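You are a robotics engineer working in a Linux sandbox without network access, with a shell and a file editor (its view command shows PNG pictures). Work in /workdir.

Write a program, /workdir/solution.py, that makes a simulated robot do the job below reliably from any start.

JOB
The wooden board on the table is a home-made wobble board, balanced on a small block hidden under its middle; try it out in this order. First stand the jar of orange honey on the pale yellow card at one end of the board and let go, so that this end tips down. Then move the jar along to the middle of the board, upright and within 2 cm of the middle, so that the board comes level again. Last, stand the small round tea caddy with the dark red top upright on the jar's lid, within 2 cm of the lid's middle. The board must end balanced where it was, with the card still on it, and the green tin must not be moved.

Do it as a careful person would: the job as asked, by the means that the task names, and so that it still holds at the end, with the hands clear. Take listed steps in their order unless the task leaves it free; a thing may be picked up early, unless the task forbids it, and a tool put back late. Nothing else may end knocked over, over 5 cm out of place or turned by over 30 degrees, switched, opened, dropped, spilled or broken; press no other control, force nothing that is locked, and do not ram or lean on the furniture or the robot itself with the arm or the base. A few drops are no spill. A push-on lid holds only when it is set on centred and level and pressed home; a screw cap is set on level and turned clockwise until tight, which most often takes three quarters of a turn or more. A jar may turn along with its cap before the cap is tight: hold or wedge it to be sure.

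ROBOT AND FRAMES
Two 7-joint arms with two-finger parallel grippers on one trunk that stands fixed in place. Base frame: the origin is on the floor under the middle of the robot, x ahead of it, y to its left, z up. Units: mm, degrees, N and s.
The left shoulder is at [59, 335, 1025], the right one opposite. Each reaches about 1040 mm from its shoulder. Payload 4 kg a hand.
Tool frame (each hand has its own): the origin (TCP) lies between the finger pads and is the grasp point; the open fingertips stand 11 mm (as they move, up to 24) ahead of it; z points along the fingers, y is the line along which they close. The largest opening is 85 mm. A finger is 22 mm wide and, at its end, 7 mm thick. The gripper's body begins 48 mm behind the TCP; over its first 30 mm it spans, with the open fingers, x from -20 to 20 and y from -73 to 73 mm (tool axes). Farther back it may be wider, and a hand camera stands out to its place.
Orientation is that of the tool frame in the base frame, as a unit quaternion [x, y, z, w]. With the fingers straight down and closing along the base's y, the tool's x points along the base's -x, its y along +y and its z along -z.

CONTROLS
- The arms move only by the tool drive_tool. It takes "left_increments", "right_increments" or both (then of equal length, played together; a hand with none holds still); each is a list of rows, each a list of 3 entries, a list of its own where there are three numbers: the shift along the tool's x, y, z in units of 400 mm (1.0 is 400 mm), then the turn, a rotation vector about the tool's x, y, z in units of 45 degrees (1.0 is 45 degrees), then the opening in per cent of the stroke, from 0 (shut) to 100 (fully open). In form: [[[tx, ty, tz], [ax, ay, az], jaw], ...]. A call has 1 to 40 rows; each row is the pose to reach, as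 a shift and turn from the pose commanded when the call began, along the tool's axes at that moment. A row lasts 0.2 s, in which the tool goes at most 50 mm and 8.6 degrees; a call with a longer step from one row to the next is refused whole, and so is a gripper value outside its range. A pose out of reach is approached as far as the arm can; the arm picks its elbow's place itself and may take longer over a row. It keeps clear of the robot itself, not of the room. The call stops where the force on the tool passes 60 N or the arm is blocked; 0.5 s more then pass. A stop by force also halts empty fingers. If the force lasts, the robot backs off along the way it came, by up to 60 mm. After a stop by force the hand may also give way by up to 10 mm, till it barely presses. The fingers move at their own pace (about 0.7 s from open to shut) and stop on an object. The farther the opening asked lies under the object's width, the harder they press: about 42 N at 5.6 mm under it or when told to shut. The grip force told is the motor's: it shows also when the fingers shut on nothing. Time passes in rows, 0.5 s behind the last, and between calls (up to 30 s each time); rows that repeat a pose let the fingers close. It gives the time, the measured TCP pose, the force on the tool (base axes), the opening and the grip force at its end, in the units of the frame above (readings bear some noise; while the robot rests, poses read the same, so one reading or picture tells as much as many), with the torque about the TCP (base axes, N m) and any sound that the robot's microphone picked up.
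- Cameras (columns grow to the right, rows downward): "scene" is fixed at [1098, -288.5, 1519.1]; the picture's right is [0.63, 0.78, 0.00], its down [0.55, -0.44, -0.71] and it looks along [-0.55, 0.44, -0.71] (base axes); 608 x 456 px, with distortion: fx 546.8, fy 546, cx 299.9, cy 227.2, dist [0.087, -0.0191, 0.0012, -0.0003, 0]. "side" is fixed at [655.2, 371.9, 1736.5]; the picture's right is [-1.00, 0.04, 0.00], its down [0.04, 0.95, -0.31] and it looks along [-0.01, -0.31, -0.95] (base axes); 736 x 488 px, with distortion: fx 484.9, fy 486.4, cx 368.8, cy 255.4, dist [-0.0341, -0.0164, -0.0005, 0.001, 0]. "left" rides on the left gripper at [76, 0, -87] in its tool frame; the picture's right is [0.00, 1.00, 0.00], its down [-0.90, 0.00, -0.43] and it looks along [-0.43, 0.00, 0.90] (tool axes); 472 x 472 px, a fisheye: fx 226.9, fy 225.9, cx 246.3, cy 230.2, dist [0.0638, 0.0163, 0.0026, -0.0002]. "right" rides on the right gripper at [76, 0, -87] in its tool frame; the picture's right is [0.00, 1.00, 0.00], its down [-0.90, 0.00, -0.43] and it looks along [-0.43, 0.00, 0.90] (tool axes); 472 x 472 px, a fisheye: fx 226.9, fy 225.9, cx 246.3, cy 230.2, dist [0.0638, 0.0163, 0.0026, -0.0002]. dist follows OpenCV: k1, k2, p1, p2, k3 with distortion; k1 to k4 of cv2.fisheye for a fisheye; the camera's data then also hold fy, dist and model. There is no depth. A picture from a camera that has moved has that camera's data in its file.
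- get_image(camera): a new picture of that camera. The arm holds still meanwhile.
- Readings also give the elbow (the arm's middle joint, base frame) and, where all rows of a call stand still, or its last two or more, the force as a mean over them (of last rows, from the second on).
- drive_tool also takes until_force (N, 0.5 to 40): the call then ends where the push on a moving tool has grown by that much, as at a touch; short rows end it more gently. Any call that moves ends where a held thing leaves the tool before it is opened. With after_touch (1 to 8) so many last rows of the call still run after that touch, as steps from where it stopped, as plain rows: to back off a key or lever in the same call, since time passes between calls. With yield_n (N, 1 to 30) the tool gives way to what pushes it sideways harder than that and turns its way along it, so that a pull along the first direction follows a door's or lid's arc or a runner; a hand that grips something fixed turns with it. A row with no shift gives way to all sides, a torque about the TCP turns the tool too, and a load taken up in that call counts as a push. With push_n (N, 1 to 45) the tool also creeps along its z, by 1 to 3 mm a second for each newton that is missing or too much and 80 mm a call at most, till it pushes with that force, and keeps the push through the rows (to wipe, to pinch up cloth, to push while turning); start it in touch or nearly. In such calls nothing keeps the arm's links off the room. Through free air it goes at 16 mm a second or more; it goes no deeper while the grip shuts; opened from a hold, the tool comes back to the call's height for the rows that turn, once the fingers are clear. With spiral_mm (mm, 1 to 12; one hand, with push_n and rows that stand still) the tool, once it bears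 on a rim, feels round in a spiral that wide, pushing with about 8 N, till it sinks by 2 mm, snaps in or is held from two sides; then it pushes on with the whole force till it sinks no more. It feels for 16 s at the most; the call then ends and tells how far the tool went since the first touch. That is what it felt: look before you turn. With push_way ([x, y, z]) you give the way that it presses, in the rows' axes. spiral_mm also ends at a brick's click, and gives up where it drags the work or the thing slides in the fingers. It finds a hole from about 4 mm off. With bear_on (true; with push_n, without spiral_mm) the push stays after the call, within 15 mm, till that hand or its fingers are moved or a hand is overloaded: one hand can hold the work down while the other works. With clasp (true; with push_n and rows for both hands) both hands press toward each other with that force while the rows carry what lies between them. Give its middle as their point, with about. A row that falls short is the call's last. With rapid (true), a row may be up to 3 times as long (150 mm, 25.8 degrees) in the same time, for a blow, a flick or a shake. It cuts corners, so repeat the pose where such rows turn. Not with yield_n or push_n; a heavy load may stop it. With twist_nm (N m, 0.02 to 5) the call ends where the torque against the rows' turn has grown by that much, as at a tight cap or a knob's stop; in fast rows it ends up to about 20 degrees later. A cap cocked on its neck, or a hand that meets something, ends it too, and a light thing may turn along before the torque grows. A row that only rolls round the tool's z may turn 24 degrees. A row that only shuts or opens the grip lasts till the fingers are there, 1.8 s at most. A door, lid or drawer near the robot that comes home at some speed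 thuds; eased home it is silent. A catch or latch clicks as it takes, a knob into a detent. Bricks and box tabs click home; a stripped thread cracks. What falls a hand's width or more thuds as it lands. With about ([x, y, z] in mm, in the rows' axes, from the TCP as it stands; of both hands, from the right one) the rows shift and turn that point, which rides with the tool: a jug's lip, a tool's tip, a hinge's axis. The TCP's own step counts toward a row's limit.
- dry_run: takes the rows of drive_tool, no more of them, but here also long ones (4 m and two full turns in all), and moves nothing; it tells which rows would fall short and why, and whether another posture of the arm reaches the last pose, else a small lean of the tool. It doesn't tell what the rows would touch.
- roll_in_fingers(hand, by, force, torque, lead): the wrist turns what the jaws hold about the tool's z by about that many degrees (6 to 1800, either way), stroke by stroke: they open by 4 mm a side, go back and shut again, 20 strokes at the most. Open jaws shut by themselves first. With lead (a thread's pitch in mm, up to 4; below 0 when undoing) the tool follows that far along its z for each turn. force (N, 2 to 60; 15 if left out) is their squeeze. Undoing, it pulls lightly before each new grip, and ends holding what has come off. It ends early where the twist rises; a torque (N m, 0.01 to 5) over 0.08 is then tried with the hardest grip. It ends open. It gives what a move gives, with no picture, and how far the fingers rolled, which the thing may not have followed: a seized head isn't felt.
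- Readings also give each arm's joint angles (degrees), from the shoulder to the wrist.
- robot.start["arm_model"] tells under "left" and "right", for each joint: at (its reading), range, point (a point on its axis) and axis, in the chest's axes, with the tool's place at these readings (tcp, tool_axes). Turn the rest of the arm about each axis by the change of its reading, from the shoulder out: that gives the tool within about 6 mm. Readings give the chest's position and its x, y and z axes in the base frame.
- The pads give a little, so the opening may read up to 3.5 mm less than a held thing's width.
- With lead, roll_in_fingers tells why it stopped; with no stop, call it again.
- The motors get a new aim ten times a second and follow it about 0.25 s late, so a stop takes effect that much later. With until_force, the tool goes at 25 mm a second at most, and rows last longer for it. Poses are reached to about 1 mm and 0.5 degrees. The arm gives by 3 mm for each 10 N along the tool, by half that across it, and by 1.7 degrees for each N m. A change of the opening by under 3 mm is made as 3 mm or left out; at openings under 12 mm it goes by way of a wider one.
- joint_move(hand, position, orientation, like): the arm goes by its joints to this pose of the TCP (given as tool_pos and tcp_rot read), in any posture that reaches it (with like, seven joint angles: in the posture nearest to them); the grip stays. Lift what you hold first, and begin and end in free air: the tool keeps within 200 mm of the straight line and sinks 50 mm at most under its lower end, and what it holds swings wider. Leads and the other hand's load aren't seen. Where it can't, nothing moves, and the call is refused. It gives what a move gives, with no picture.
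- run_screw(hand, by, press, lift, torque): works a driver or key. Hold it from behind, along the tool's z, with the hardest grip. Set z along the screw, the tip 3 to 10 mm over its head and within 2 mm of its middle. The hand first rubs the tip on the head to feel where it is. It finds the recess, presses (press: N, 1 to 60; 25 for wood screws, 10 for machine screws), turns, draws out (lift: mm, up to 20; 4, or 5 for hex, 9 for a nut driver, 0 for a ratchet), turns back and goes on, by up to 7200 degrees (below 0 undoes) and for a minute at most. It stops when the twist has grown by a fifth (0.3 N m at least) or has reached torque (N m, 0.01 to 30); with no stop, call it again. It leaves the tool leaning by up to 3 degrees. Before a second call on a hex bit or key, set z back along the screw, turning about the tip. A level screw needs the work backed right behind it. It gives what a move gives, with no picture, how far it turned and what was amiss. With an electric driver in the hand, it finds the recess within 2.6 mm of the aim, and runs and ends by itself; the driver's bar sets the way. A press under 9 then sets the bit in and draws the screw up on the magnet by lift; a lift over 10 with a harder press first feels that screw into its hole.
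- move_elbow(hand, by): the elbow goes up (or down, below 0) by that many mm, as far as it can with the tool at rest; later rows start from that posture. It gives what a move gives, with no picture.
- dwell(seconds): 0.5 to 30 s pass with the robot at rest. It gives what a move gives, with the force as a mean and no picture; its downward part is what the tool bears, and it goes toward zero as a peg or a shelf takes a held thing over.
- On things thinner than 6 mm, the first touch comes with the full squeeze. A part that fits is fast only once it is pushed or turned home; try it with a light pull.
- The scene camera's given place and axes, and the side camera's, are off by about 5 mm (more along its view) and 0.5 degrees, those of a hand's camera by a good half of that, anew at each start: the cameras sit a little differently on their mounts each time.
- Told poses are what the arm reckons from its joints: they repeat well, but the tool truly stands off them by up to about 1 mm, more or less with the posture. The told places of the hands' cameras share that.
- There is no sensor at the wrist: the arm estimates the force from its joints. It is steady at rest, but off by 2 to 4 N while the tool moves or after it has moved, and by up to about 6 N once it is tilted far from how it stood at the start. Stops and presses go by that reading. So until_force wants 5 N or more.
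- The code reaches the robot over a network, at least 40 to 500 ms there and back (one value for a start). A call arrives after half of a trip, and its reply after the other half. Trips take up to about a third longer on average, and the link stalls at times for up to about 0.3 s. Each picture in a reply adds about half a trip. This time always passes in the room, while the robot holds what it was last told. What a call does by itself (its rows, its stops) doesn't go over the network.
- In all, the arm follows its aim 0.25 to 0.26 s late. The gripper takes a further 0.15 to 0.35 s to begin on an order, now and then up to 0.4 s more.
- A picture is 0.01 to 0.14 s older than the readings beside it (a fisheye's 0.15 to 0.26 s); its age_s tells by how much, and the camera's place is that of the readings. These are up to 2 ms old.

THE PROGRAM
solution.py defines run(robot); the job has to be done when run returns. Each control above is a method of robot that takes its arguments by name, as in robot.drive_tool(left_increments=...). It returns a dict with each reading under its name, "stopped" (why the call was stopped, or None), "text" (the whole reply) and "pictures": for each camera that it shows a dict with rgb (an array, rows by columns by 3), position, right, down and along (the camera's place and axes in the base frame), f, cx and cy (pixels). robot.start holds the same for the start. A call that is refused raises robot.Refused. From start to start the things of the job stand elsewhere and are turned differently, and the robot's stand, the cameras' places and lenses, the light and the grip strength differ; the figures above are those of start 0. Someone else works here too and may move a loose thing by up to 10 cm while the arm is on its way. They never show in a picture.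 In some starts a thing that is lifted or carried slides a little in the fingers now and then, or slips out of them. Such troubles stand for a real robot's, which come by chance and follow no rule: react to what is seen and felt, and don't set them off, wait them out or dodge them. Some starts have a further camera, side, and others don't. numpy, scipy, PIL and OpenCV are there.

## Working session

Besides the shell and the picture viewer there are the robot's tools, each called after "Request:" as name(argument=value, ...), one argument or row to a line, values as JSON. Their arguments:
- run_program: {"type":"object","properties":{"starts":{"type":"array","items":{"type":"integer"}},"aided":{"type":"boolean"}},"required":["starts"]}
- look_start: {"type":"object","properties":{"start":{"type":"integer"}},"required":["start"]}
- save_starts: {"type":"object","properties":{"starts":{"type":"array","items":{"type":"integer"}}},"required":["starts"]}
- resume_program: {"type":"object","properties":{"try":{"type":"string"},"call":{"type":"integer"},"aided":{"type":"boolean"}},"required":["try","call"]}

Start 0 reads:
clock: 0.0
left_tool_pos: [506.8, 197.0, 1035.8]
left_tcp_rot: [0.0, 1.0, 0.0, 0.001]
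left_force: [0.0, 0.0, 0.0]
left_ft_torque: [0.0, 0.0, 0.0]
left_gripper_width: 85.2
left_grip_force: 0.2
left_joint angles: [-14.4, 30.7, -52.1, 79.2, 24.0, 81.5, 142.9]
left_elbow: [262.1, 390.0, 1389.1]
right_tool_pos: [436.7, -143.0, 1096.2]
right_tcp_rot: [0.001, 1.0, 0.0, 0.0]
right_force: [0.0, 0.0, 0.0]
right_ft_torque: [0.0, 0.0, 0.0]
right_gripper_width: 85.2
right_grip_force: 0.1
right_joint angles: [3.6, 17.6, -32.0, 79.1, 9.3, 85.9, 144.9]
right_elbow: [183.9, -329.0, 1427.0]
chest position: [-0.1, -0.0, 1024.7]
chest axes: [[1.0, -0.0004, 0.0], [0.0004, 1.0, 0.0], [0.0, 0.0, 1.0]]
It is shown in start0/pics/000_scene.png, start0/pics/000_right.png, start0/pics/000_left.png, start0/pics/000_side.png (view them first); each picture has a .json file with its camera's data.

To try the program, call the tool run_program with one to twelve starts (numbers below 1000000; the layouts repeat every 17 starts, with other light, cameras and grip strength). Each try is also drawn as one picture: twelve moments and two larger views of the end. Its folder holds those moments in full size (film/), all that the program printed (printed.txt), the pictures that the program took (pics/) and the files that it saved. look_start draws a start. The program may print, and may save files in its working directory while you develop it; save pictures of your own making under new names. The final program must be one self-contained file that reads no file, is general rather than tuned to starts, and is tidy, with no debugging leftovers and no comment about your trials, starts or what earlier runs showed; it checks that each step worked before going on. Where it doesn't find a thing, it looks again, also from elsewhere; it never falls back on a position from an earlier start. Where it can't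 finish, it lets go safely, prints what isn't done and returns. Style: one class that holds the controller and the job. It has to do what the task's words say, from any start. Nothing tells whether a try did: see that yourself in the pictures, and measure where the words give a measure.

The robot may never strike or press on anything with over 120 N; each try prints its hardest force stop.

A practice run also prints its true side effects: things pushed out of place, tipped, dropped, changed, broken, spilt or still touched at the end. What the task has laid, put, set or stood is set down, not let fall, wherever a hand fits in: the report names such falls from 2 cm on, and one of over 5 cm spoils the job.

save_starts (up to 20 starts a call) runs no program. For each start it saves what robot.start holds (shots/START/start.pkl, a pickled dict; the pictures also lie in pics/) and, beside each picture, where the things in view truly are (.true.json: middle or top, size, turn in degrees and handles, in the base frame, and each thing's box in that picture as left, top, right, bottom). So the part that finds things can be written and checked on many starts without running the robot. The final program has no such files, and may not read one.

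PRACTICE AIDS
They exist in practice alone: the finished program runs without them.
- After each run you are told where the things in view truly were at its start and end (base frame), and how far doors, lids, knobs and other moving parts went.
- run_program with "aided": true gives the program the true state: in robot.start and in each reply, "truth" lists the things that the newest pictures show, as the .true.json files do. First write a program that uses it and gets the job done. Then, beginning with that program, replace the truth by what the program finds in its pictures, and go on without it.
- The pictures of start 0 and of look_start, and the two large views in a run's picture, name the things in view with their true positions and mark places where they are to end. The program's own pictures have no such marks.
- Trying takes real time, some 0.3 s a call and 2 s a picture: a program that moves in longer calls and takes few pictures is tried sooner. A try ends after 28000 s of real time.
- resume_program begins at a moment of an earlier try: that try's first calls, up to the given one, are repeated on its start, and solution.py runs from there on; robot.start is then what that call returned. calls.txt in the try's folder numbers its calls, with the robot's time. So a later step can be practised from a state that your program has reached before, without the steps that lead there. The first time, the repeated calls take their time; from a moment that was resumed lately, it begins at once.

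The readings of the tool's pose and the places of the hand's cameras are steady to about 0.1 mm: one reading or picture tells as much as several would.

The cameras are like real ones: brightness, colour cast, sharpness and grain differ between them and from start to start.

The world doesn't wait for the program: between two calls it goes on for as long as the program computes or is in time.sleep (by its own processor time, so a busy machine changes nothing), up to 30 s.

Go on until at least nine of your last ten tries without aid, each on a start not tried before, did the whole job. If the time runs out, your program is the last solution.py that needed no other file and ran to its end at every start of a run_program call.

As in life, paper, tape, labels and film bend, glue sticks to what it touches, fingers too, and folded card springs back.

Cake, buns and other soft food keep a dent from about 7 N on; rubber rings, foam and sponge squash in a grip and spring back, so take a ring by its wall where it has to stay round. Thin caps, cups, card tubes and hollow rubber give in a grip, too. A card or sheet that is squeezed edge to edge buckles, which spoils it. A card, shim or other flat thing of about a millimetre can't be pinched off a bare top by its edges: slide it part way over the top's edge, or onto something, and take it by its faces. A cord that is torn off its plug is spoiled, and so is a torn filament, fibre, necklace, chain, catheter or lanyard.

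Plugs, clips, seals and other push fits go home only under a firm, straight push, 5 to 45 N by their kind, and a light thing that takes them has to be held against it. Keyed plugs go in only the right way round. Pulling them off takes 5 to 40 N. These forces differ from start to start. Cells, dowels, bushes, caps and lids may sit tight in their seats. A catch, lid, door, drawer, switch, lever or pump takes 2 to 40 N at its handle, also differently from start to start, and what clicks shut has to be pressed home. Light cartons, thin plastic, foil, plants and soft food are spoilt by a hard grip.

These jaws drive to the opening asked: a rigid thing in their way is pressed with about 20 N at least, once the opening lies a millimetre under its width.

```bash
cd /workdir; ls -laR . | head -50; cat start0/pics/*.json; nproc; free -g; python3 -c "import cv2, scipy, numpy; print(cv2.__version__, scipy.__version__, numpy.__version__)"
```

```text
.:
total 16
drwxr-xr-x  4 agent agent 4096 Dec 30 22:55 .
drwxr-xr-x 22 root  root  4096 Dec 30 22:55 ..
drwxr-xr-x  2 agent agent 4096 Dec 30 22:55 pics
drwxr-xr-x  3 agent agent 4096 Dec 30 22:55 start0

./pics:
total 8
drwxr-xr-x 2 agent agent 4096 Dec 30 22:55 .
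drwxr-xr-x 4 agent agent 4096 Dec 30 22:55 ..

./start0:
total 12
drwxr-xr-x 3 agent agent 4096 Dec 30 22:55 .
drwxr-xr-x 4 agent agent 4096 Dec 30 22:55 ..
drwxr-xr-x 2 agent agent 4096 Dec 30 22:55 pics

./start0/pics:
total 1480
drwxr-xr-x 2 agent agent   4096 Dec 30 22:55 .
drwxr-xr-x 3 agent agent   4096 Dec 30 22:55 ..
-rw-r--r-- 1 agent agent    267 Jan  1  1970 000_left.json
-rw-r--r-- 1 agent agent 277886 Jan  1  1970 000_left.png
-rw-r--r-- 1 agent agent    267 Jan  1  1970 000_right.json
-rw-r--r-- 1 agent agent 305067 Jan  1  1970 000_right.png
-rw-r--r-- 1 agent agent    275 Jan  1  1970 000_scene.json
-rw-r--r-- 1 agent agent 411353 Jan  1  1970 000_scene.png
-rw-r--r-- 1 agent agent    274 Jan  1  1970 000_side.json
-rw-r--r-- 1 agent agent 490663 Jan  1  1970 000_side.png
{"position": [430.5, 196.7, 1122.1], "right": [-0.0004, 1.0, 0.0001], "down": [0.903, 0.0004, 0.4297], "along": [0.4297, 0.0003, -0.903], "f": 226.9, "cx": 246.3, "cy": 230.2, "fy": 225.9, "dist": [0.0638, 0.0163, 0.0026, -0.0002], "model": "fisheye", "age_s": 0.167}{"position": [360.2, -142.5, 1183.4], "right": [0.0004, 1.0, 0.0002], "down": [0.9031, -0.0004, 0.4295], "along": [0.4295, 0.0, -0.9031], "f": 226.9, "cx": 246.3, "cy": 230.2, "fy": 225.9, "dist": [0.0638, 0.0163, 0.0026, -0.0002], "model": "fisheye", "age_s": 0.223}{"position": [1098.0, -288.5, 1519.1], "right": [0.6255, 0.7802, 0.0], "down": [0.5503, -0.4412, -0.7089], "along": [-0.5531, 0.4434, -0.7053], "f": 546.8, "cx": 299.9, "cy": 227.2, "fy": 546.0, "dist": [0.087, -0.0191, 0.0012, -0.0003, 0], "model": "radial", "age_s": 0.098}{"position": [655.2, 371.9, 1736.5], "right": [-0.9992, 0.0393, 0.0], "down": [0.0374, 0.9511, -0.3066], "along": [-0.012, -0.3063, -0.9519], "f": 484.9, "cx": 368.8, "cy": 255.4, "fy": 486.4,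 "dist": [-0.0341, -0.0164, -0.0005, 0.001, 0], "model": "radial", "age_s": 0.083}2
               total        used        free      shared  buff/cache   available
Mem:               3           0           3           0           0           3
Swap:              0           0           0
4.12.0 1.16.1 2.3.5
```

View /workdir/start0/pics/000_scene.png

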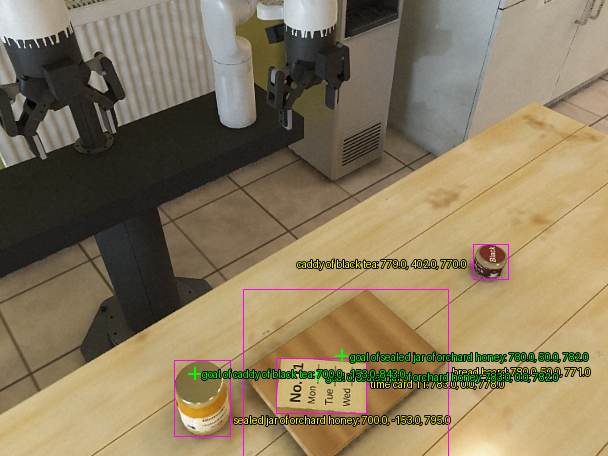

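View /workdir/start0/pics/000_side.png

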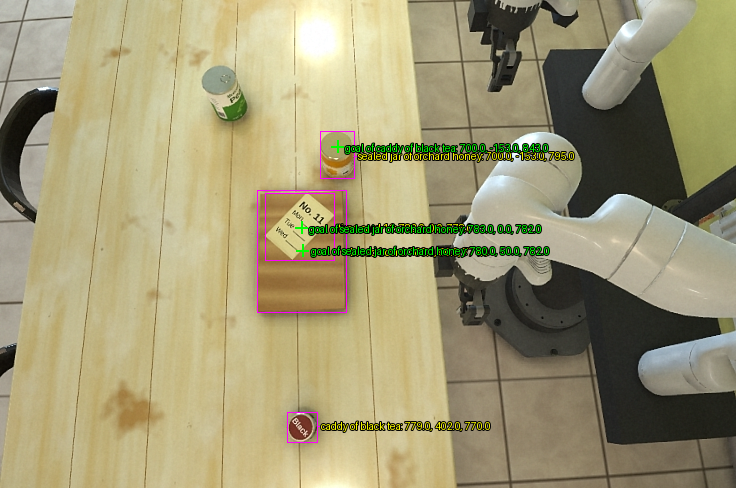

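View /workdir/start0/pics/000_left.png

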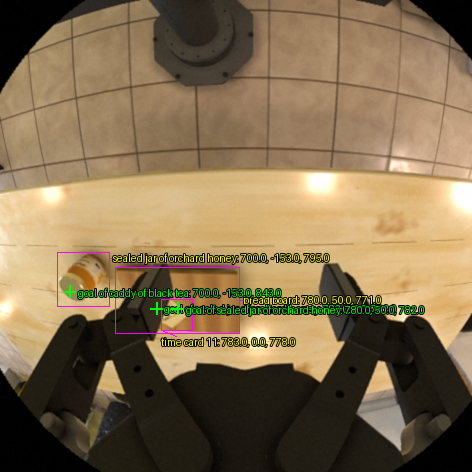

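View /workdir/start0/pics/000_right.png

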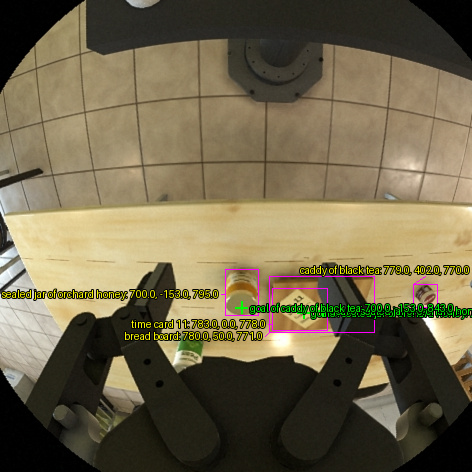

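Request:
save_starts(
  starts=[0,1,2,3,4,5,6,7,8,9,10,11,12,13,14,15,16],
)

```text
shots/0: start.pkl, pics/000_scene.true.json, pics/000_right.true.json, pics/000_left.true.json, pics/000_side.true.json
shots/1: start.pkl, pics/000_scene.true.json, pics/000_right.true.json, pics/000_left.true.json, pics/000_side.true.json
shots/2: start.pkl, pics/000_scene.true.json, pics/000_right.true.json, pics/000_left.true.json, pics/000_side.true.json
shots/3: start.pkl, pics/000_scene.true.json, pics/000_right.true.json, pics/000_left.true.json, pics/000_side.true.json
shots/4: start.pkl, pics/000_scene.true.json, pics/000_right.true.json, pics/000_left.true.json, pics/000_side.true.json
shots/5: start.pkl, pics/000_scene.true.json, pics/000_right.true.json, pics/000_left.true.json, pics/000_side.true.json
shots/6: start.pkl, pics/000_scene.true.json, pics/000_right.true.json, pics/000_left.true.json, pics/000_side.true.json
shots/7: start.pkl, pics/000_scene.true.json, pics/000_right.true.json, pics/000_left.true.json, pics/000_side.true.json
shots/8: start.pkl, pics/000_scene.true.json, pics/000_right.true.json, pics/000_left.true.json, pics/000_side.true.json
shots/9: start.pkl, pics/000_scene.true.json, pics/000_right.true.json, pics/000_left.true.json, pics/000_side.true.json
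shots/10: start.pkl, pics/000_scene.true.json, pics/000_right.true.json, pics/000_left.true.json, pics/000_side.true.json
shots/11: start.pkl, pics/000_scene.true.json, pics/000_right.true.json, pics/000_left.true.json, pics/000_side.true.json
shots/12: start.pkl, pics/000_scene.true.json, pics/000_right.true.json, pics/000_left.true.json, pics/000_side.true.json
shots/13: start.pkl, pics/000_scene.true.json, pics/000_right.true.json, pics/000_left.true.json, pics/000_side.true.json
shots/14: start.pkl, pics/000_scene.true.json, pics/000_right.true.json, pics/000_left.true.json, pics/000_side.true.json
shots/15: start.pkl, pics/000_scene.true.json, pics/000_right.true.json, pics/000_left.true.json, pics/000_side.true.json
shots/16: start.pkl, pics/000_scene.true.json, pics/000_right.true.json, pics/000_left.true.json, pics/000_side.true.json
```

```bash
cd /workdir; ls shots/0 shots/0/pics; cat shots/0/pics/000_side.true.json; echo; python3 -c "
import pickle
d=pickle.load(open('shots/0/start.pkl','rb'))
for k,v in d.items():
    if k=='pictures':
        for c,p in v.items(): print(c,{a:(b if a!='rgb' else b.shape) for a,b in p.items()})
    else: print(k,':',v)
"
```

```text
shots/0:
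pics
start.pkl

shots/0/pics:
000_left.json
000_left.png
000_left.true.json
000_right.json
000_right.png
000_right.true.json
000_scene.json
000_scene.png
000_scene.true.json
000_side.json
000_side.png
000_side.true.json
{"time_s": 0.0, "things": [{"name": "sealed jar of orchard honey", "centre": [700.0, -153.0, 795.0], "size": [70.0, 67.0, 90.0], "yaw": -130.0, "tilt": 0, "foot_top_z": [750.0, 840.0], "box": [320, 131, 354, 178]}, {"name": "time card 11", "centre": [783.0, 0.0, 778.0], "size": [80.0, 130.0, 1.0], "yaw": 137.0, "tilt": 0, "foot_top_z": [778.0, 779.0], "box": [265, 193, 334, 260]}, {"name": "bread board", "centre": [780.0, 50.0, 771.0], "size": [180.0, 260.0, 14.0], "yaw": 180.0, "tilt": 0, "foot_top_z": [764.0, 778.0], "box": [257, 190, 346, 312]}, {"name": "caddy of black tea", "centre": [779.0, 402.0, 770.0], "size": [52.0, 52.0, 40.0], "yaw": 130.0, "tilt": 0, "foot_top_z": [750.0, 790.0], "box": [287, 412, 317, 442]}]}
stopped : None
text : clock: 0.0
left_tool_pos: [506.8, 197.0, 1035.8]
left_tcp_rot: [0.0, 1.0, 0.0, 0.001]
left_force: [0.0, 0.0, 0.0]
left_ft_torque: [0.0, 0.0, 0.0]
left_gripper_width: 85.2
left_grip_force: 0.2
left_joint angles: [-14.4, 30.7, -52.1, 79.2, 24.0, 81.5, 142.9]
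left_elbow: [262.1, 390.0, 1389.1]
right_tool_pos: [436.7, -143.0, 1096.2]
right_tcp_rot: [0.001, 1.0, 0.0, 0.0]
right_force: [0.0, 0.0, 0.0]
right_ft_torque: [0.0, 0.0, 0.0]
right_gripper_width: 85.2
right_grip_force: 0.1
right_joint angles: [3.6, 17.6, -32.0, 79.1, 9.3, 85.9, 144.9]
right_elbow: [183.9, -329.0, 1427.0]
chest position: [-0.1, -0.0, 1024.7]
chest axes: [[1.0, -0.0004, 0.0], [0.0004, 1.0, 0.0], [0.0, 0.0, 1.0]]
clock : 0.0
left_tool_pos : [506.8, 197.0, 1035.8]
left_tcp_rot : [0.0, 1.0, 0.0, 0.001]
left_force : [0.0, 0.0, 0.0]
left_ft_torque : [0.0, 0.0, 0.0]
left_gripper_width : 85.2
left_grip_force : 0.2
left_joint angles : [-14.4, 30.7, -52.1, 79.2, 24.0, 81.5, 142.9]
left_elbow : [262.1, 390.0, 1389.1]
right_tool_pos : [436.7, -143.0, 1096.2]
right_tcp_rot : [0.001, 1.0, 0.0, 0.0]
right_force : [0.0, 0.0, 0.0]
right_ft_torque : [0.0, 0.0, 0.0]
right_gripper_width : 85.2
right_grip_force : 0.1
right_joint angles : [3.6, 17.6, -32.0, 79.1, 9.3, 85.9, 144.9]
right_elbow : [183.9, -329.0, 1427.0]
chest position : [-0.1, -0.0, 1024.7]
chest axes : [[1.0, -0.0004, 0.0], [0.0004, 1.0, 0.0], [0.0, 0.0, 1.0]]
scene {'position': array([1098. , -288.5, 1519.1]), 'right': array([0.6255, 0.7802, 0.    ]), 'down': array([ 0.5503, -0.4412, -0.7089]), 'along': array([-0.5531,  0.4434, -0.7053]), 'f': 546.8, 'cx': 299.9, 'cy': 227.2, 'fy': 546.0, 'dist': array([ 0.087 , -0.0191,  0.0012, -0.0003,  0.    ]), 'model': 'radial', 'age_s': 0.098, 'rgb': (456, 608, 3)}
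right {'position': array([ 360.2, -142.5, 1183.4]), 'right': array([4.e-04, 1.e+00, 2.e-04]), 'down': array([ 9.031e-01, -4.000e-04,  4.295e-01]), 'along': array([ 0.4295,  0.    , -0.9031]), 'f': 226.9, 'cx': 246.3, 'cy': 230.2, 'fy': 225.9, 'dist': array([ 0.0638,  0.0163,  0.0026, -0.0002]), 'model': 'fisheye', 'age_s': 0.223, 'rgb': (472, 472, 3)}
left {'position': array([ 430.5,  196.7, 1122.1]), 'right': array([-4.e-04,  1.e+00,  1.e-04]), 'down': array([9.030e-01, 4.000e-04, 4.297e-01]), 'along': array([ 4.297e-01,  3.000e-04, -9.030e-01]), 'f': 226.9, 'cx': 246.3, 'cy': 230.2, 'fy': 225.9, 'dist': array([ 0.0638,  0.0163,  0.0026, -0.0002]), 'model': 'fisheye', 'age_s': 0.167, 'rgb': (472, 472, 3)}
side {'position': array([ 655.2,  371.9, 1736.5]), 'right': array([-0.9992,  0.0393,  0.    ]), 'down': array([ 0.0374,  0.9511, -0.3066]), 'along': array([-0.012 , -0.3063, -0.9519]), 'f': 484.9, 'cx': 368.8, 'cy': 255.4, 'fy': 486.4, 'dist': array([-0.0341, -0.0164, -0.0005,  0.001 ,  0.    ]), 'model': 'radial', 'age_s': 0.083, 'rgb': (488, 736, 3)}
arm_model : {'left': {'at': [-14.43, 30.7, -52.07, 79.19, 24.04, 81.47, 142.86], 'range': [[-175.0, 175.0], [-126.0, 126.0], [-175.0, 175.0], [2.0, 145.0], [-175.0, 175.0], [-117.0, 117.0], [-175.0, 175.0]], 'point': [[60.0, 330.0, -128.4], [58.7, 335.2, 0.0], [161.1, 368.1, 180.9], [261.9, 390.0, 364.4], [423.1, 260.7, 336.3], [506.5, 197.3, 320.7], [506.6, 197.1, 153.3]], 'axis': [[0.0, 0.0, -1.0], [-0.2492, 0.9685, 0.0], [0.4944, 0.1272, 0.8599], [0.5036, 0.7644, -0.4027], [0.7886, -0.597, -0.147], [0.6036, 0.7973, 0.0003], [0.0012, -0.0006, -1.0]], 'slides': [False, False, False, False, False, False, False], 'tcp': [506.8, 197.0, 11.2], 'tool_axes': [[-1.0, -0.0002, -0.0012], [-0.0002, 1.0, -0.0006], [0.0012, -0.0006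, -1.0]]}, 'right': {'at': [3.64, 17.55, -31.99, 79.09, 9.26, 85.92, 144.9], 'range': [[-175.0, 175.0], [-126.0, 126.0], [-175.0, 175.0], [2.0, 145.0], [-175.0, 175.0], [-117.0, 117.0], [-175.0, 175.0]], 'point': [[60.0, -330.0, -128.4], [60.3, -335.4, 0.0], [124.1, -337.7, 200.6], [183.8, -328.5, 402.2], [350.4, -203.8, 388.5], [436.8, -143.0, 381.0], [436.9, -142.9, 213.5]], 'axis': [[0.0, 0.0, 1.0], [-0.0635, 0.998, 0.0], [-0.301, -0.0191, -0.9534], [-0.5579, 0.8144, 0.1598], [-0.8164, -0.5731, 0.0707], [-0.5746, 0.8184, -0.0007], [-0.0008, 0.0003, 1.0]], 'slides': [False, False, False, False, False, False, False], 'tcp': [437.0, -142.9, 71.5], 'tool_axes': [[-1.0, 0.0006, -0.0008], [0.0006, 1.0, -0.0003], [0.0008, -0.0003, -1.0]]}}
```

```bash
cd /workdir; python3 -c "
import pickle,json,glob
for s in range(17):
    d=pickle.load(open(f'shots/{s}/start.pkl','rb'))
    print('---',s,d['left_tool_pos'],d['right_tool_pos'],d['chest position'],{c:(p['position'],p['rgb'].shape) for c,p in d['pictures'].items() if c in('scene','side')})
    seen={}
    for f in glob.glob(f'shots/{s}/pics/*.true.json'):
        t=json.load(open(f))
        t=t if isinstance(t,list) else t.get('things',t)
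        for o in t:
            seen[o['name']]={k:v for k,v in o.items() if k not in('box','name')}
    for k,v in sorted(seen.items()): print('  ',k,v)
"
```

```text
--- 0 [506.8, 197.0, 1035.8] [436.7, -143.0, 1096.2] [-0.1, -0.0, 1024.7] {'scene': (array([1098. , -288.5, 1519.1]), (456, 608, 3)), 'side': (array([ 655.2,  371.9, 1736.5]), (488, 736, 3))}
   bread board {'centre': [780.0, 50.0, 771.0], 'size': [180.0, 260.0, 14.0], 'yaw': 180.0, 'tilt': 0, 'foot_top_z': [764.0, 778.0]}
   caddy of black tea {'centre': [779.0, 402.0, 770.0], 'size': [52.0, 52.0, 40.0], 'yaw': 130.0, 'tilt': 0, 'foot_top_z': [750.0, 790.0]}
   sealed jar of orchard honey {'centre': [700.0, -153.0, 795.0], 'size': [70.0, 67.0, 90.0], 'yaw': -130.0, 'tilt': 0, 'foot_top_z': [750.0, 840.0]}
   time card 11 {'centre': [783.0, 0.0, 778.0], 'size': [80.0, 130.0, 1.0], 'yaw': 137.0, 'tilt': 0, 'foot_top_z': [778.0, 779.0]}
--- 1 [448.3, 101.9, 1062.0] [437.0, -323.2, 1069.8] [0.0, -0.0, 1024.9] {'scene': (array([ 823.3,  494.7, 1500.1]), (456, 608, 3)), 'side': (array([ 564.4, -259.6, 1775.2]), (488, 736, 3))}
   bread board {'centre': [780.0, 0.0, 771.0], 'size': [180.0, 260.0, 14.0], 'yaw': 180.0, 'tilt': 0, 'foot_top_z': [764.0, 778.0]}
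   caddy of black tea {'centre': [533.0, 47.0, 770.0], 'size': [52.0, 52.0, 40.0], 'yaw': 79.0, 'tilt': 0, 'foot_top_z': [750.0, 790.0]}
   sealed jar of orchard honey {'centre': [586.0, -272.0, 795.0], 'size': [70.0, 67.0, 90.0], 'yaw': -130.0, 'tilt': 0, 'foot_top_z': [750.0, 840.0]}
   time card 11 {'centre': [772.0, -25.0, 778.0], 'size': [80.0, 130.0, 1.0], 'yaw': 132.0, 'tilt': 0, 'foot_top_z': [778.0, 779.0]}
--- 2 [517.2, 165.2, 998.0] [483.4, -248.6, 1060.5] [-0.1, -0.0, 1024.8] {'scene': (array([1096. ,  262.1, 1592.4]), (456, 608, 3)), 'side': (array([ 543. ,   32.9, 2111.5]), (488, 736, 3))}
   bread board {'centre': [780.0, 0.0, 771.0], 'size': [180.0, 260.0, 14.0], 'yaw': 180.0, 'tilt': 0, 'foot_top_z': [764.0, 778.0]}
   caddy of black tea {'centre': [777.0, 284.0, 770.0], 'size': [52.0, 52.0, 40.0], 'yaw': -68.0, 'tilt': 0, 'foot_top_z': [750.0, 790.0]}
   sealed jar of orchard honey {'centre': [695.0, -262.0, 795.0], 'size': [70.0, 67.0, 90.0], 'yaw': 45.0, 'tilt': 0, 'foot_top_z': [750.0, 840.0]}
   time card 11 {'centre': [798.0, -69.0, 778.0], 'size': [80.0, 130.0, 1.0], 'yaw': 33.0, 'tilt': 0, 'foot_top_z': [778.0, 779.0]}
--- 3 [494.9, 223.2, 997.9] [311.7, -571.1, 1088.4] [-0.1, 0.2, 1024.8] {'scene': (array([ 952.7,  702. , 1425.5]), (456, 608, 3)), 'side': (array([ 636.1, -286. , 1938.4]), (488, 736, 3))}
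   bread board {'centre': [780.0, 100.0, 771.0], 'size': [180.0, 260.0, 14.0], 'yaw': 180.0, 'tilt': 0, 'foot_top_z': [764.0, 778.0]}
   caddy of black tea {'centre': [887.0, 294.0, 770.0], 'size': [52.0, 52.0, 40.0], 'yaw': -135.0, 'tilt': 0, 'foot_top_z': [750.0, 790.0]}
   sealed jar of orchard honey {'centre': [800.0, -233.0, 795.0], 'size': [70.0, 67.0, 90.0], 'yaw': -14.0, 'tilt': 0, 'foot_top_z': [750.0, 840.0]}
   time card 11 {'centre': [763.0, 64.0, 778.0], 'size': [80.0, 130.0, 1.0], 'yaw': 65.0, 'tilt': 0, 'foot_top_z': [778.0, 779.0]}
--- 4 [504.0, 204.9, 1033.1] [426.3, -172.5, 1083.9] [0.1, 0.1, 1024.8] {'scene': (array([ 886.9,  474.6, 1533. ]), (456, 608, 3)), 'side': (array([ 523.4,  376. , 2031.6]), (488, 736, 3))}
   bread board {'centre': [780.0, -50.0, 771.0], 'size': [180.0, 260.0, 14.0], 'yaw': -180.0, 'tilt': 0, 'foot_top_z': [764.0, 778.0]}
   caddy of black tea {'centre': [752.0, 224.0, 770.0], 'size': [52.0, 52.0, 40.0], 'yaw': 44.0, 'tilt': 0, 'foot_top_z': [750.0, 790.0]}
   sealed jar of orchard honey {'centre': [566.0, -157.0, 795.0], 'size': [70.0, 67.0, 90.0], 'yaw': 75.0, 'tilt': 0, 'foot_top_z': [750.0, 840.0]}
   time card 11 {'centre': [761.0, -70.0, 778.0], 'size': [80.0, 130.0, 1.0], 'yaw': 107.0, 'tilt': 0, 'foot_top_z': [778.0, 779.0]}
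--- 5 [515.8, 168.1, 991.1] [470.0, -271.9, 1038.6] [-0.1, -0.2, 1024.6] {'scene': (array([  891. , -1049.5,  1499.7]), (456, 608, 3)), 'side': (array([ 779.6, -109.6, 1737.5]), (488, 736, 3))}
   bread board {'centre': [780.0, -50.0, 771.0], 'size': [180.0, 260.0, 14.0], 'yaw': 180.0, 'tilt': 0, 'foot_top_z': [764.0, 778.0]}
   caddy of black tea {'centre': [625.0, 157.0, 770.0], 'size': [52.0, 52.0, 40.0], 'yaw': 50.0, 'tilt': 0, 'foot_top_z': [750.0, 790.0]}
   sealed jar of orchard honey {'centre': [723.0, -288.0, 795.0], 'size': [70.0, 67.0, 90.0], 'yaw': 177.0, 'tilt': 0, 'foot_top_z': [750.0, 840.0]}
   time card 11 {'centre': [751.0, -104.0, 778.0], 'size': [80.0, 130.0, 1.0], 'yaw': -173.0, 'tilt': 0, 'foot_top_z': [778.0, 779.0]}
--- 6 [503.1, 206.2, 1037.2] [486.7, -243.4, 1056.6] [0.0, 0.0, 1024.8] {'scene': (array([ 997.5,  465. , 1545.7]), (456, 608, 3)), 'side': (array([ 835.3, -134.3, 2066.8]), (488, 736, 3))}
   bread board {'centre': [780.0, 50.0, 771.0], 'size': [180.0, 260.0, 14.0], 'yaw': 180.0, 'tilt': 0, 'foot_top_z': [764.0, 778.0]}
   caddy of black tea {'centre': [720.0, 337.0, 770.0], 'size': [52.0, 52.0, 40.0], 'yaw': 0.0, 'tilt': 0, 'foot_top_z': [750.0, 790.0]}
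   sealed jar of orchard honey {'centre': [673.0, -171.0, 795.0], 'size': [70.0, 67.0, 90.0], 'yaw': 39.0, 'tilt': 0, 'foot_top_z': [750.0, 840.0]}
   time card 11 {'centre': [780.0, -30.0, 778.0], 'size': [80.0, 130.0, 1.0], 'yaw': -90.0, 'tilt': 0, 'foot_top_z': [778.0, 779.0]}
--- 7 [538.0, 79.8, 1031.2] [454.2, -387.2, 1084.7] [-0.1, -0.1, 1024.9] {'scene': (array([1125.4, -119.4, 1593.3]), (456, 608, 3)), 'side': (array([ 393.3,  -34.5, 1741.1]), (488, 736, 3))}
   bread board {'centre': [780.0, -50.0, 771.0], 'size': [180.0, 260.0, 14.0], 'yaw': -180.0, 'tilt': 0, 'foot_top_z': [764.0, 778.0]}
   caddy of black tea {'centre': [582.0, -55.0, 770.0], 'size': [52.0, 52.0, 40.0], 'yaw': -147.0, 'tilt': 0, 'foot_top_z': [750.0, 790.0]}
   sealed jar of orchard honey {'centre': [611.0, -307.0, 795.0], 'size': [70.0, 67.0, 90.0], 'yaw': -82.0, 'tilt': 0, 'foot_top_z': [750.0, 840.0]}
   time card 11 {'centre': [771.0, -95.0, 778.0], 'size': [80.0, 130.0, 1.0], 'yaw': -173.0, 'tilt': 0, 'foot_top_z': [778.0, 779.0]}
--- 8 [518.0, 164.2, 1004.2] [356.7, -697.3, 1006.4] [-0.1, -0.1, 1025.0] {'scene': (array([1226.4,  376.5, 1554.9]), (456, 608, 3)), 'side': (array([ 891.8, -236.6, 1936.1]), (488, 736, 3))}
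   bread board {'centre': [780.0, 0.0, 771.0], 'size': [180.0, 260.0, 14.0], 'yaw': -180.0, 'tilt': 0, 'foot_top_z': [764.0, 778.0]}
   caddy of black tea {'centre': [834.0, 291.0, 770.0], 'size': [52.0, 52.0, 40.0], 'yaw': -14.0, 'tilt': 0, 'foot_top_z': [750.0, 790.0]}
   sealed jar of orchard honey {'centre': [761.0, -364.0, 795.0], 'size': [70.0, 67.0, 90.0], 'yaw': -54.0, 'tilt': 0, 'foot_top_z': [750.0, 840.0]}
   time card 11 {'centre': [748.0, -71.0, 778.0], 'size': [80.0, 130.0, 1.0], 'yaw': 32.0, 'tilt': 0, 'foot_top_z': [778.0, 779.0]}
--- 9 [445.2, 114.4, 1086.4] [485.9, -244.0, 1036.2] [0.0, 0.1, 1024.9] {'scene': (array([ 842.9, -620.3, 1544.8]), (456, 608, 3)), 'side': (array([ 956.6, -299.1, 2098. ]), (488, 736, 3))}
   bread board {'centre': [780.0, -50.0, 771.0], 'size': [180.0, 260.0, 14.0], 'yaw': 180.0, 'tilt': 0, 'foot_top_z': [764.0, 778.0]}
   caddy of black tea {'centre': [686.0, 357.0, 770.0], 'size': [52.0, 52.0, 40.0], 'yaw': -161.0, 'tilt': 0, 'foot_top_z': [750.0, 790.0]}
   sealed jar of orchard honey {'centre': [637.0, -353.0, 795.0], 'size': [70.0, 67.0, 90.0], 'yaw': 146.0, 'tilt': 0, 'foot_top_z': [750.0, 840.0]}
   time card 11 {'centre': [754.0, -88.0, 778.0], 'size': [80.0, 130.0, 1.0], 'yaw': -159.0, 'tilt': 0, 'foot_top_z': [778.0, 779.0]}
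--- 10 [533.1, 104.8, 1004.4] [470.9, -341.4, 1024.2] [-0.1, -0.0, 1025.0] {'scene': (array([1166.3, -294.4, 1531.8]), (456, 608, 3)), 'side': (array([ 473. , -181.3, 1781.7]), (488, 736, 3))}
   bread board {'centre': [780.0, 0.0, 771.0], 'size': [180.0, 260.0, 14.0], 'yaw': 180.0, 'tilt': 0, 'foot_top_z': [764.0, 778.0]}
   caddy of black tea {'centre': [544.0, 85.0, 770.0], 'size': [52.0, 52.0, 40.0], 'yaw': 29.0, 'tilt': 0, 'foot_top_z': [750.0, 790.0]}
   sealed jar of orchard honey {'centre': [647.0, -266.0, 795.0], 'size': [70.0, 67.0, 90.0], 'yaw': 46.0, 'tilt': 0, 'foot_top_z': [750.0, 840.0]}
   time card 11 {'centre': [796.0, -82.0, 778.0], 'size': [80.0, 130.0, 1.0], 'yaw': -99.0, 'tilt': 0, 'foot_top_z': [778.0, 779.0]}
--- 11 [444.4, 116.7, 1043.9] [468.0, -276.6, 1087.0] [0.0, -0.0, 1024.8] {'scene': (array([ 740. , -679.6, 1473.8]), (456, 608, 3)), 'side': (array([ 847.3,  -43.3, 1699.9]), (488, 736, 3))}
   bread board {'centre': [780.0, -50.0, 771.0], 'size': [180.0, 260.0, 14.0], 'yaw': 180.0, 'tilt': 0, 'foot_top_z': [764.0, 778.0]}
   caddy of black tea {'centre': [621.0, -50.0, 770.0], 'size': [52.0, 52.0, 40.0], 'yaw': 172.0, 'tilt': 0, 'foot_top_z': [750.0, 790.0]}
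   sealed jar of orchard honey {'centre': [673.0, -282.0, 795.0], 'size': [70.0, 67.0, 90.0], 'yaw': -13.0, 'tilt': 0, 'foot_top_z': [750.0, 840.0]}
   time card 11 {'centre': [765.0, -89.0, 778.0], 'size': [80.0, 130.0, 1.0], 'yaw': 55.0, 'tilt': 0, 'foot_top_z': [778.0, 779.0]}
--- 12 [492.2, 230.7, 1016.4] [409.3, -648.6, 1027.2] [0.0, -0.0, 1025.0] {'scene': (array([1394.3,   47.2, 1599.2]), (456, 608, 3)), 'side': (array([ 815.8,  178.9, 1932.4]), (488, 736, 3))}
   bread board {'centre': [780.0, 50.0, 771.0], 'size': [180.0, 260.0, 14.0], 'yaw': 180.0, 'tilt': 0, 'foot_top_z': [764.0, 778.0]}
   caddy of black tea {'centre': [538.0, 451.0, 770.0], 'size': [52.0, 52.0, 40.0], 'yaw': -45.0, 'tilt': 0, 'foot_top_z': [750.0, 790.0]}
   sealed jar of orchard honey {'centre': [739.0, -212.0, 795.0], 'size': [70.0, 67.0, 90.0], 'yaw': -100.0, 'tilt': 0, 'foot_top_z': [750.0, 840.0]}
   time card 11 {'centre': [821.0, -2.0, 778.0], 'size': [80.0, 130.0, 1.0], 'yaw': 22.0, 'tilt': 0, 'foot_top_z': [778.0, 779.0]}
--- 13 [523.1, 143.9, 1007.3] [476.8, -407.2, 1069.7] [-0.1, -0.0, 1024.8] {'scene': (array([ 838.6,  398.3, 1604.7]), (456, 608, 3)), 'side': (array([ 535.8, -296. , 1790.8]), (488, 736, 3))}
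   bread board {'centre': [780.0, -50.0, 771.0], 'size': [180.0, 260.0, 14.0], 'yaw': -180.0, 'tilt': 0, 'foot_top_z': [764.0, 778.0]}
   caddy of black tea {'centre': [565.0, 151.0, 770.0], 'size': [52.0, 52.0, 40.0], 'yaw': -98.0, 'tilt': 0, 'foot_top_z': [750.0, 790.0]}
   sealed jar of orchard honey {'centre': [667.0, -383.0, 795.0], 'size': [70.0, 67.0, 90.0], 'yaw': -97.0, 'tilt': 0, 'foot_top_z': [750.0, 840.0]}
   time card 11 {'centre': [755.0, -130.0, 778.0], 'size': [80.0, 130.0, 1.0], 'yaw': 74.0, 'tilt': 0, 'foot_top_z': [778.0, 779.0]}
--- 14 [428.4, 165.5, 1063.6] [496.9, -221.1, 1034.7] [-0.1, -0.1, 1024.8] {'scene': (array([ 982.3,  553.5, 1502.1]), (456, 608, 3)), 'side': (array([ 745.9, -284.4, 1713.4]), (488, 736, 3))}
   bread board {'centre': [780.0, -50.0, 771.0], 'size': [180.0, 260.0, 14.0], 'yaw': 180.0, 'tilt': 0, 'foot_top_z': [764.0, 778.0]}
   caddy of black tea {'centre': [672.0, 335.0, 770.0], 'size': [52.0, 52.0, 40.0], 'yaw': -97.0, 'tilt': 0, 'foot_top_z': [750.0, 790.0]}
   sealed jar of orchard honey {'centre': [652.0, -262.0, 795.0], 'size': [70.0, 67.0, 90.0], 'yaw': -100.0, 'tilt': 0, 'foot_top_z': [750.0, 840.0]}
   time card 11 {'centre': [765.0, -75.0, 778.0], 'size': [80.0, 130.0, 1.0], 'yaw': -58.0, 'tilt': 0, 'foot_top_z': [778.0, 779.0]}
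--- 15 [432.9, 154.3, 1054.4] [496.4, -221.0, 1016.6] [0.0, 0.2, 1024.8] {'scene': (array([1049.8,  559.9, 1621.6]), (456, 608, 3)), 'side': (array([6.9630e+02, 6.0000e-01, 1.8228e+03]), (488, 736, 3))}
   bread board {'centre': [780.0, 0.0, 771.0], 'size': [180.0, 260.0, 14.0], 'yaw': 180.0, 'tilt': 0, 'foot_top_z': [764.0, 778.0]}
   caddy of black tea {'centre': [764.0, 497.0, 770.0], 'size': [52.0, 52.0, 40.0], 'yaw': -138.0, 'tilt': 0, 'foot_top_z': [750.0, 790.0]}
   sealed jar of orchard honey {'centre': [747.0, -219.0, 795.0], 'size': [70.0, 67.0, 90.0], 'yaw': -175.0, 'tilt': 0, 'foot_top_z': [750.0, 840.0]}
   time card 11 {'centre': [745.0, -36.0, 778.0], 'size': [80.0, 130.0, 1.0], 'yaw': 71.0, 'tilt': 0, 'foot_top_z': [778.0, 779.0]}
--- 16 [494.6, 226.7, 1057.1] [300.7, -578.6, 1073.3] [0.0, 0.1, 1024.9] {'scene': (array([ 899.3, -912.5, 1506. ]), (456, 608, 3)), 'side': (array([ 688.1,   17.2, 2046. ]), (488, 736, 3))}
   bread board {'centre': [780.0, 50.0, 771.0], 'size': [180.0, 260.0, 14.0], 'yaw': 180.0, 'tilt': 0, 'foot_top_z': [764.0, 778.0]}
   caddy of black tea {'centre': [603.0, 534.0, 770.0], 'size': [52.0, 52.0, 40.0], 'yaw': -155.0, 'tilt': 0, 'foot_top_z': [750.0, 790.0]}
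   sealed jar of orchard honey {'centre': [867.0, -350.0, 795.0], 'size': [70.0, 67.0, 90.0], 'yaw': -11.0, 'tilt': 0, 'foot_top_z': [750.0, 840.0]}
   time card 11 {'centre': [812.0, -26.0, 778.0], 'size': [80.0, 130.0, 1.0], 'yaw': -91.0, 'tilt': 0, 'foot_top_z': [778.0, 779.0]}
```

```bash
cd /workdir; mkdir -p dev; cat > dev/sheet.py <<'E'
import pickle,cv2,numpy as np,sys
def sheet(ims,cols,path,scale=1):
    h=max(i.shape[0] for i in ims); w=max(i.shape[1] for i in ims)
    rows=(len(ims)+cols-1)//cols
    S=np.zeros((rows*h,cols*w,3),np.uint8)
    for k,i in enumerate(ims):
        S[k//cols*h:k//cols*h+i.shape[0],k%cols*w:k%cols*w+i.shape[1]]=i
    if scale!=1: S=cv2.resize(S,None,fx=scale,fy=scale,interpolation=cv2.INTER_AREA)
    cv2.imwrite(path,S[...,::-1])
if __name__=='__main__':
    for cam in('scene','side','right','left'):
        ims=[]
        for s in range(17):
            d=pickle.load(open(f'shots/{s}/start.pkl','rb'))
            im=d['pictures'][cam]['rgb'].copy()
            cv2.putText(im,str(s),(10,30),0,1,(255,0,0),2)
            ims.append(im)
        sheet(ims[:9],3,f'dev/{cam}_a.png');sheet(ims[9:],3,f'dev/{cam}_b.png')
E
python3 dev/sheet.py
```

```text
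(no output)
```

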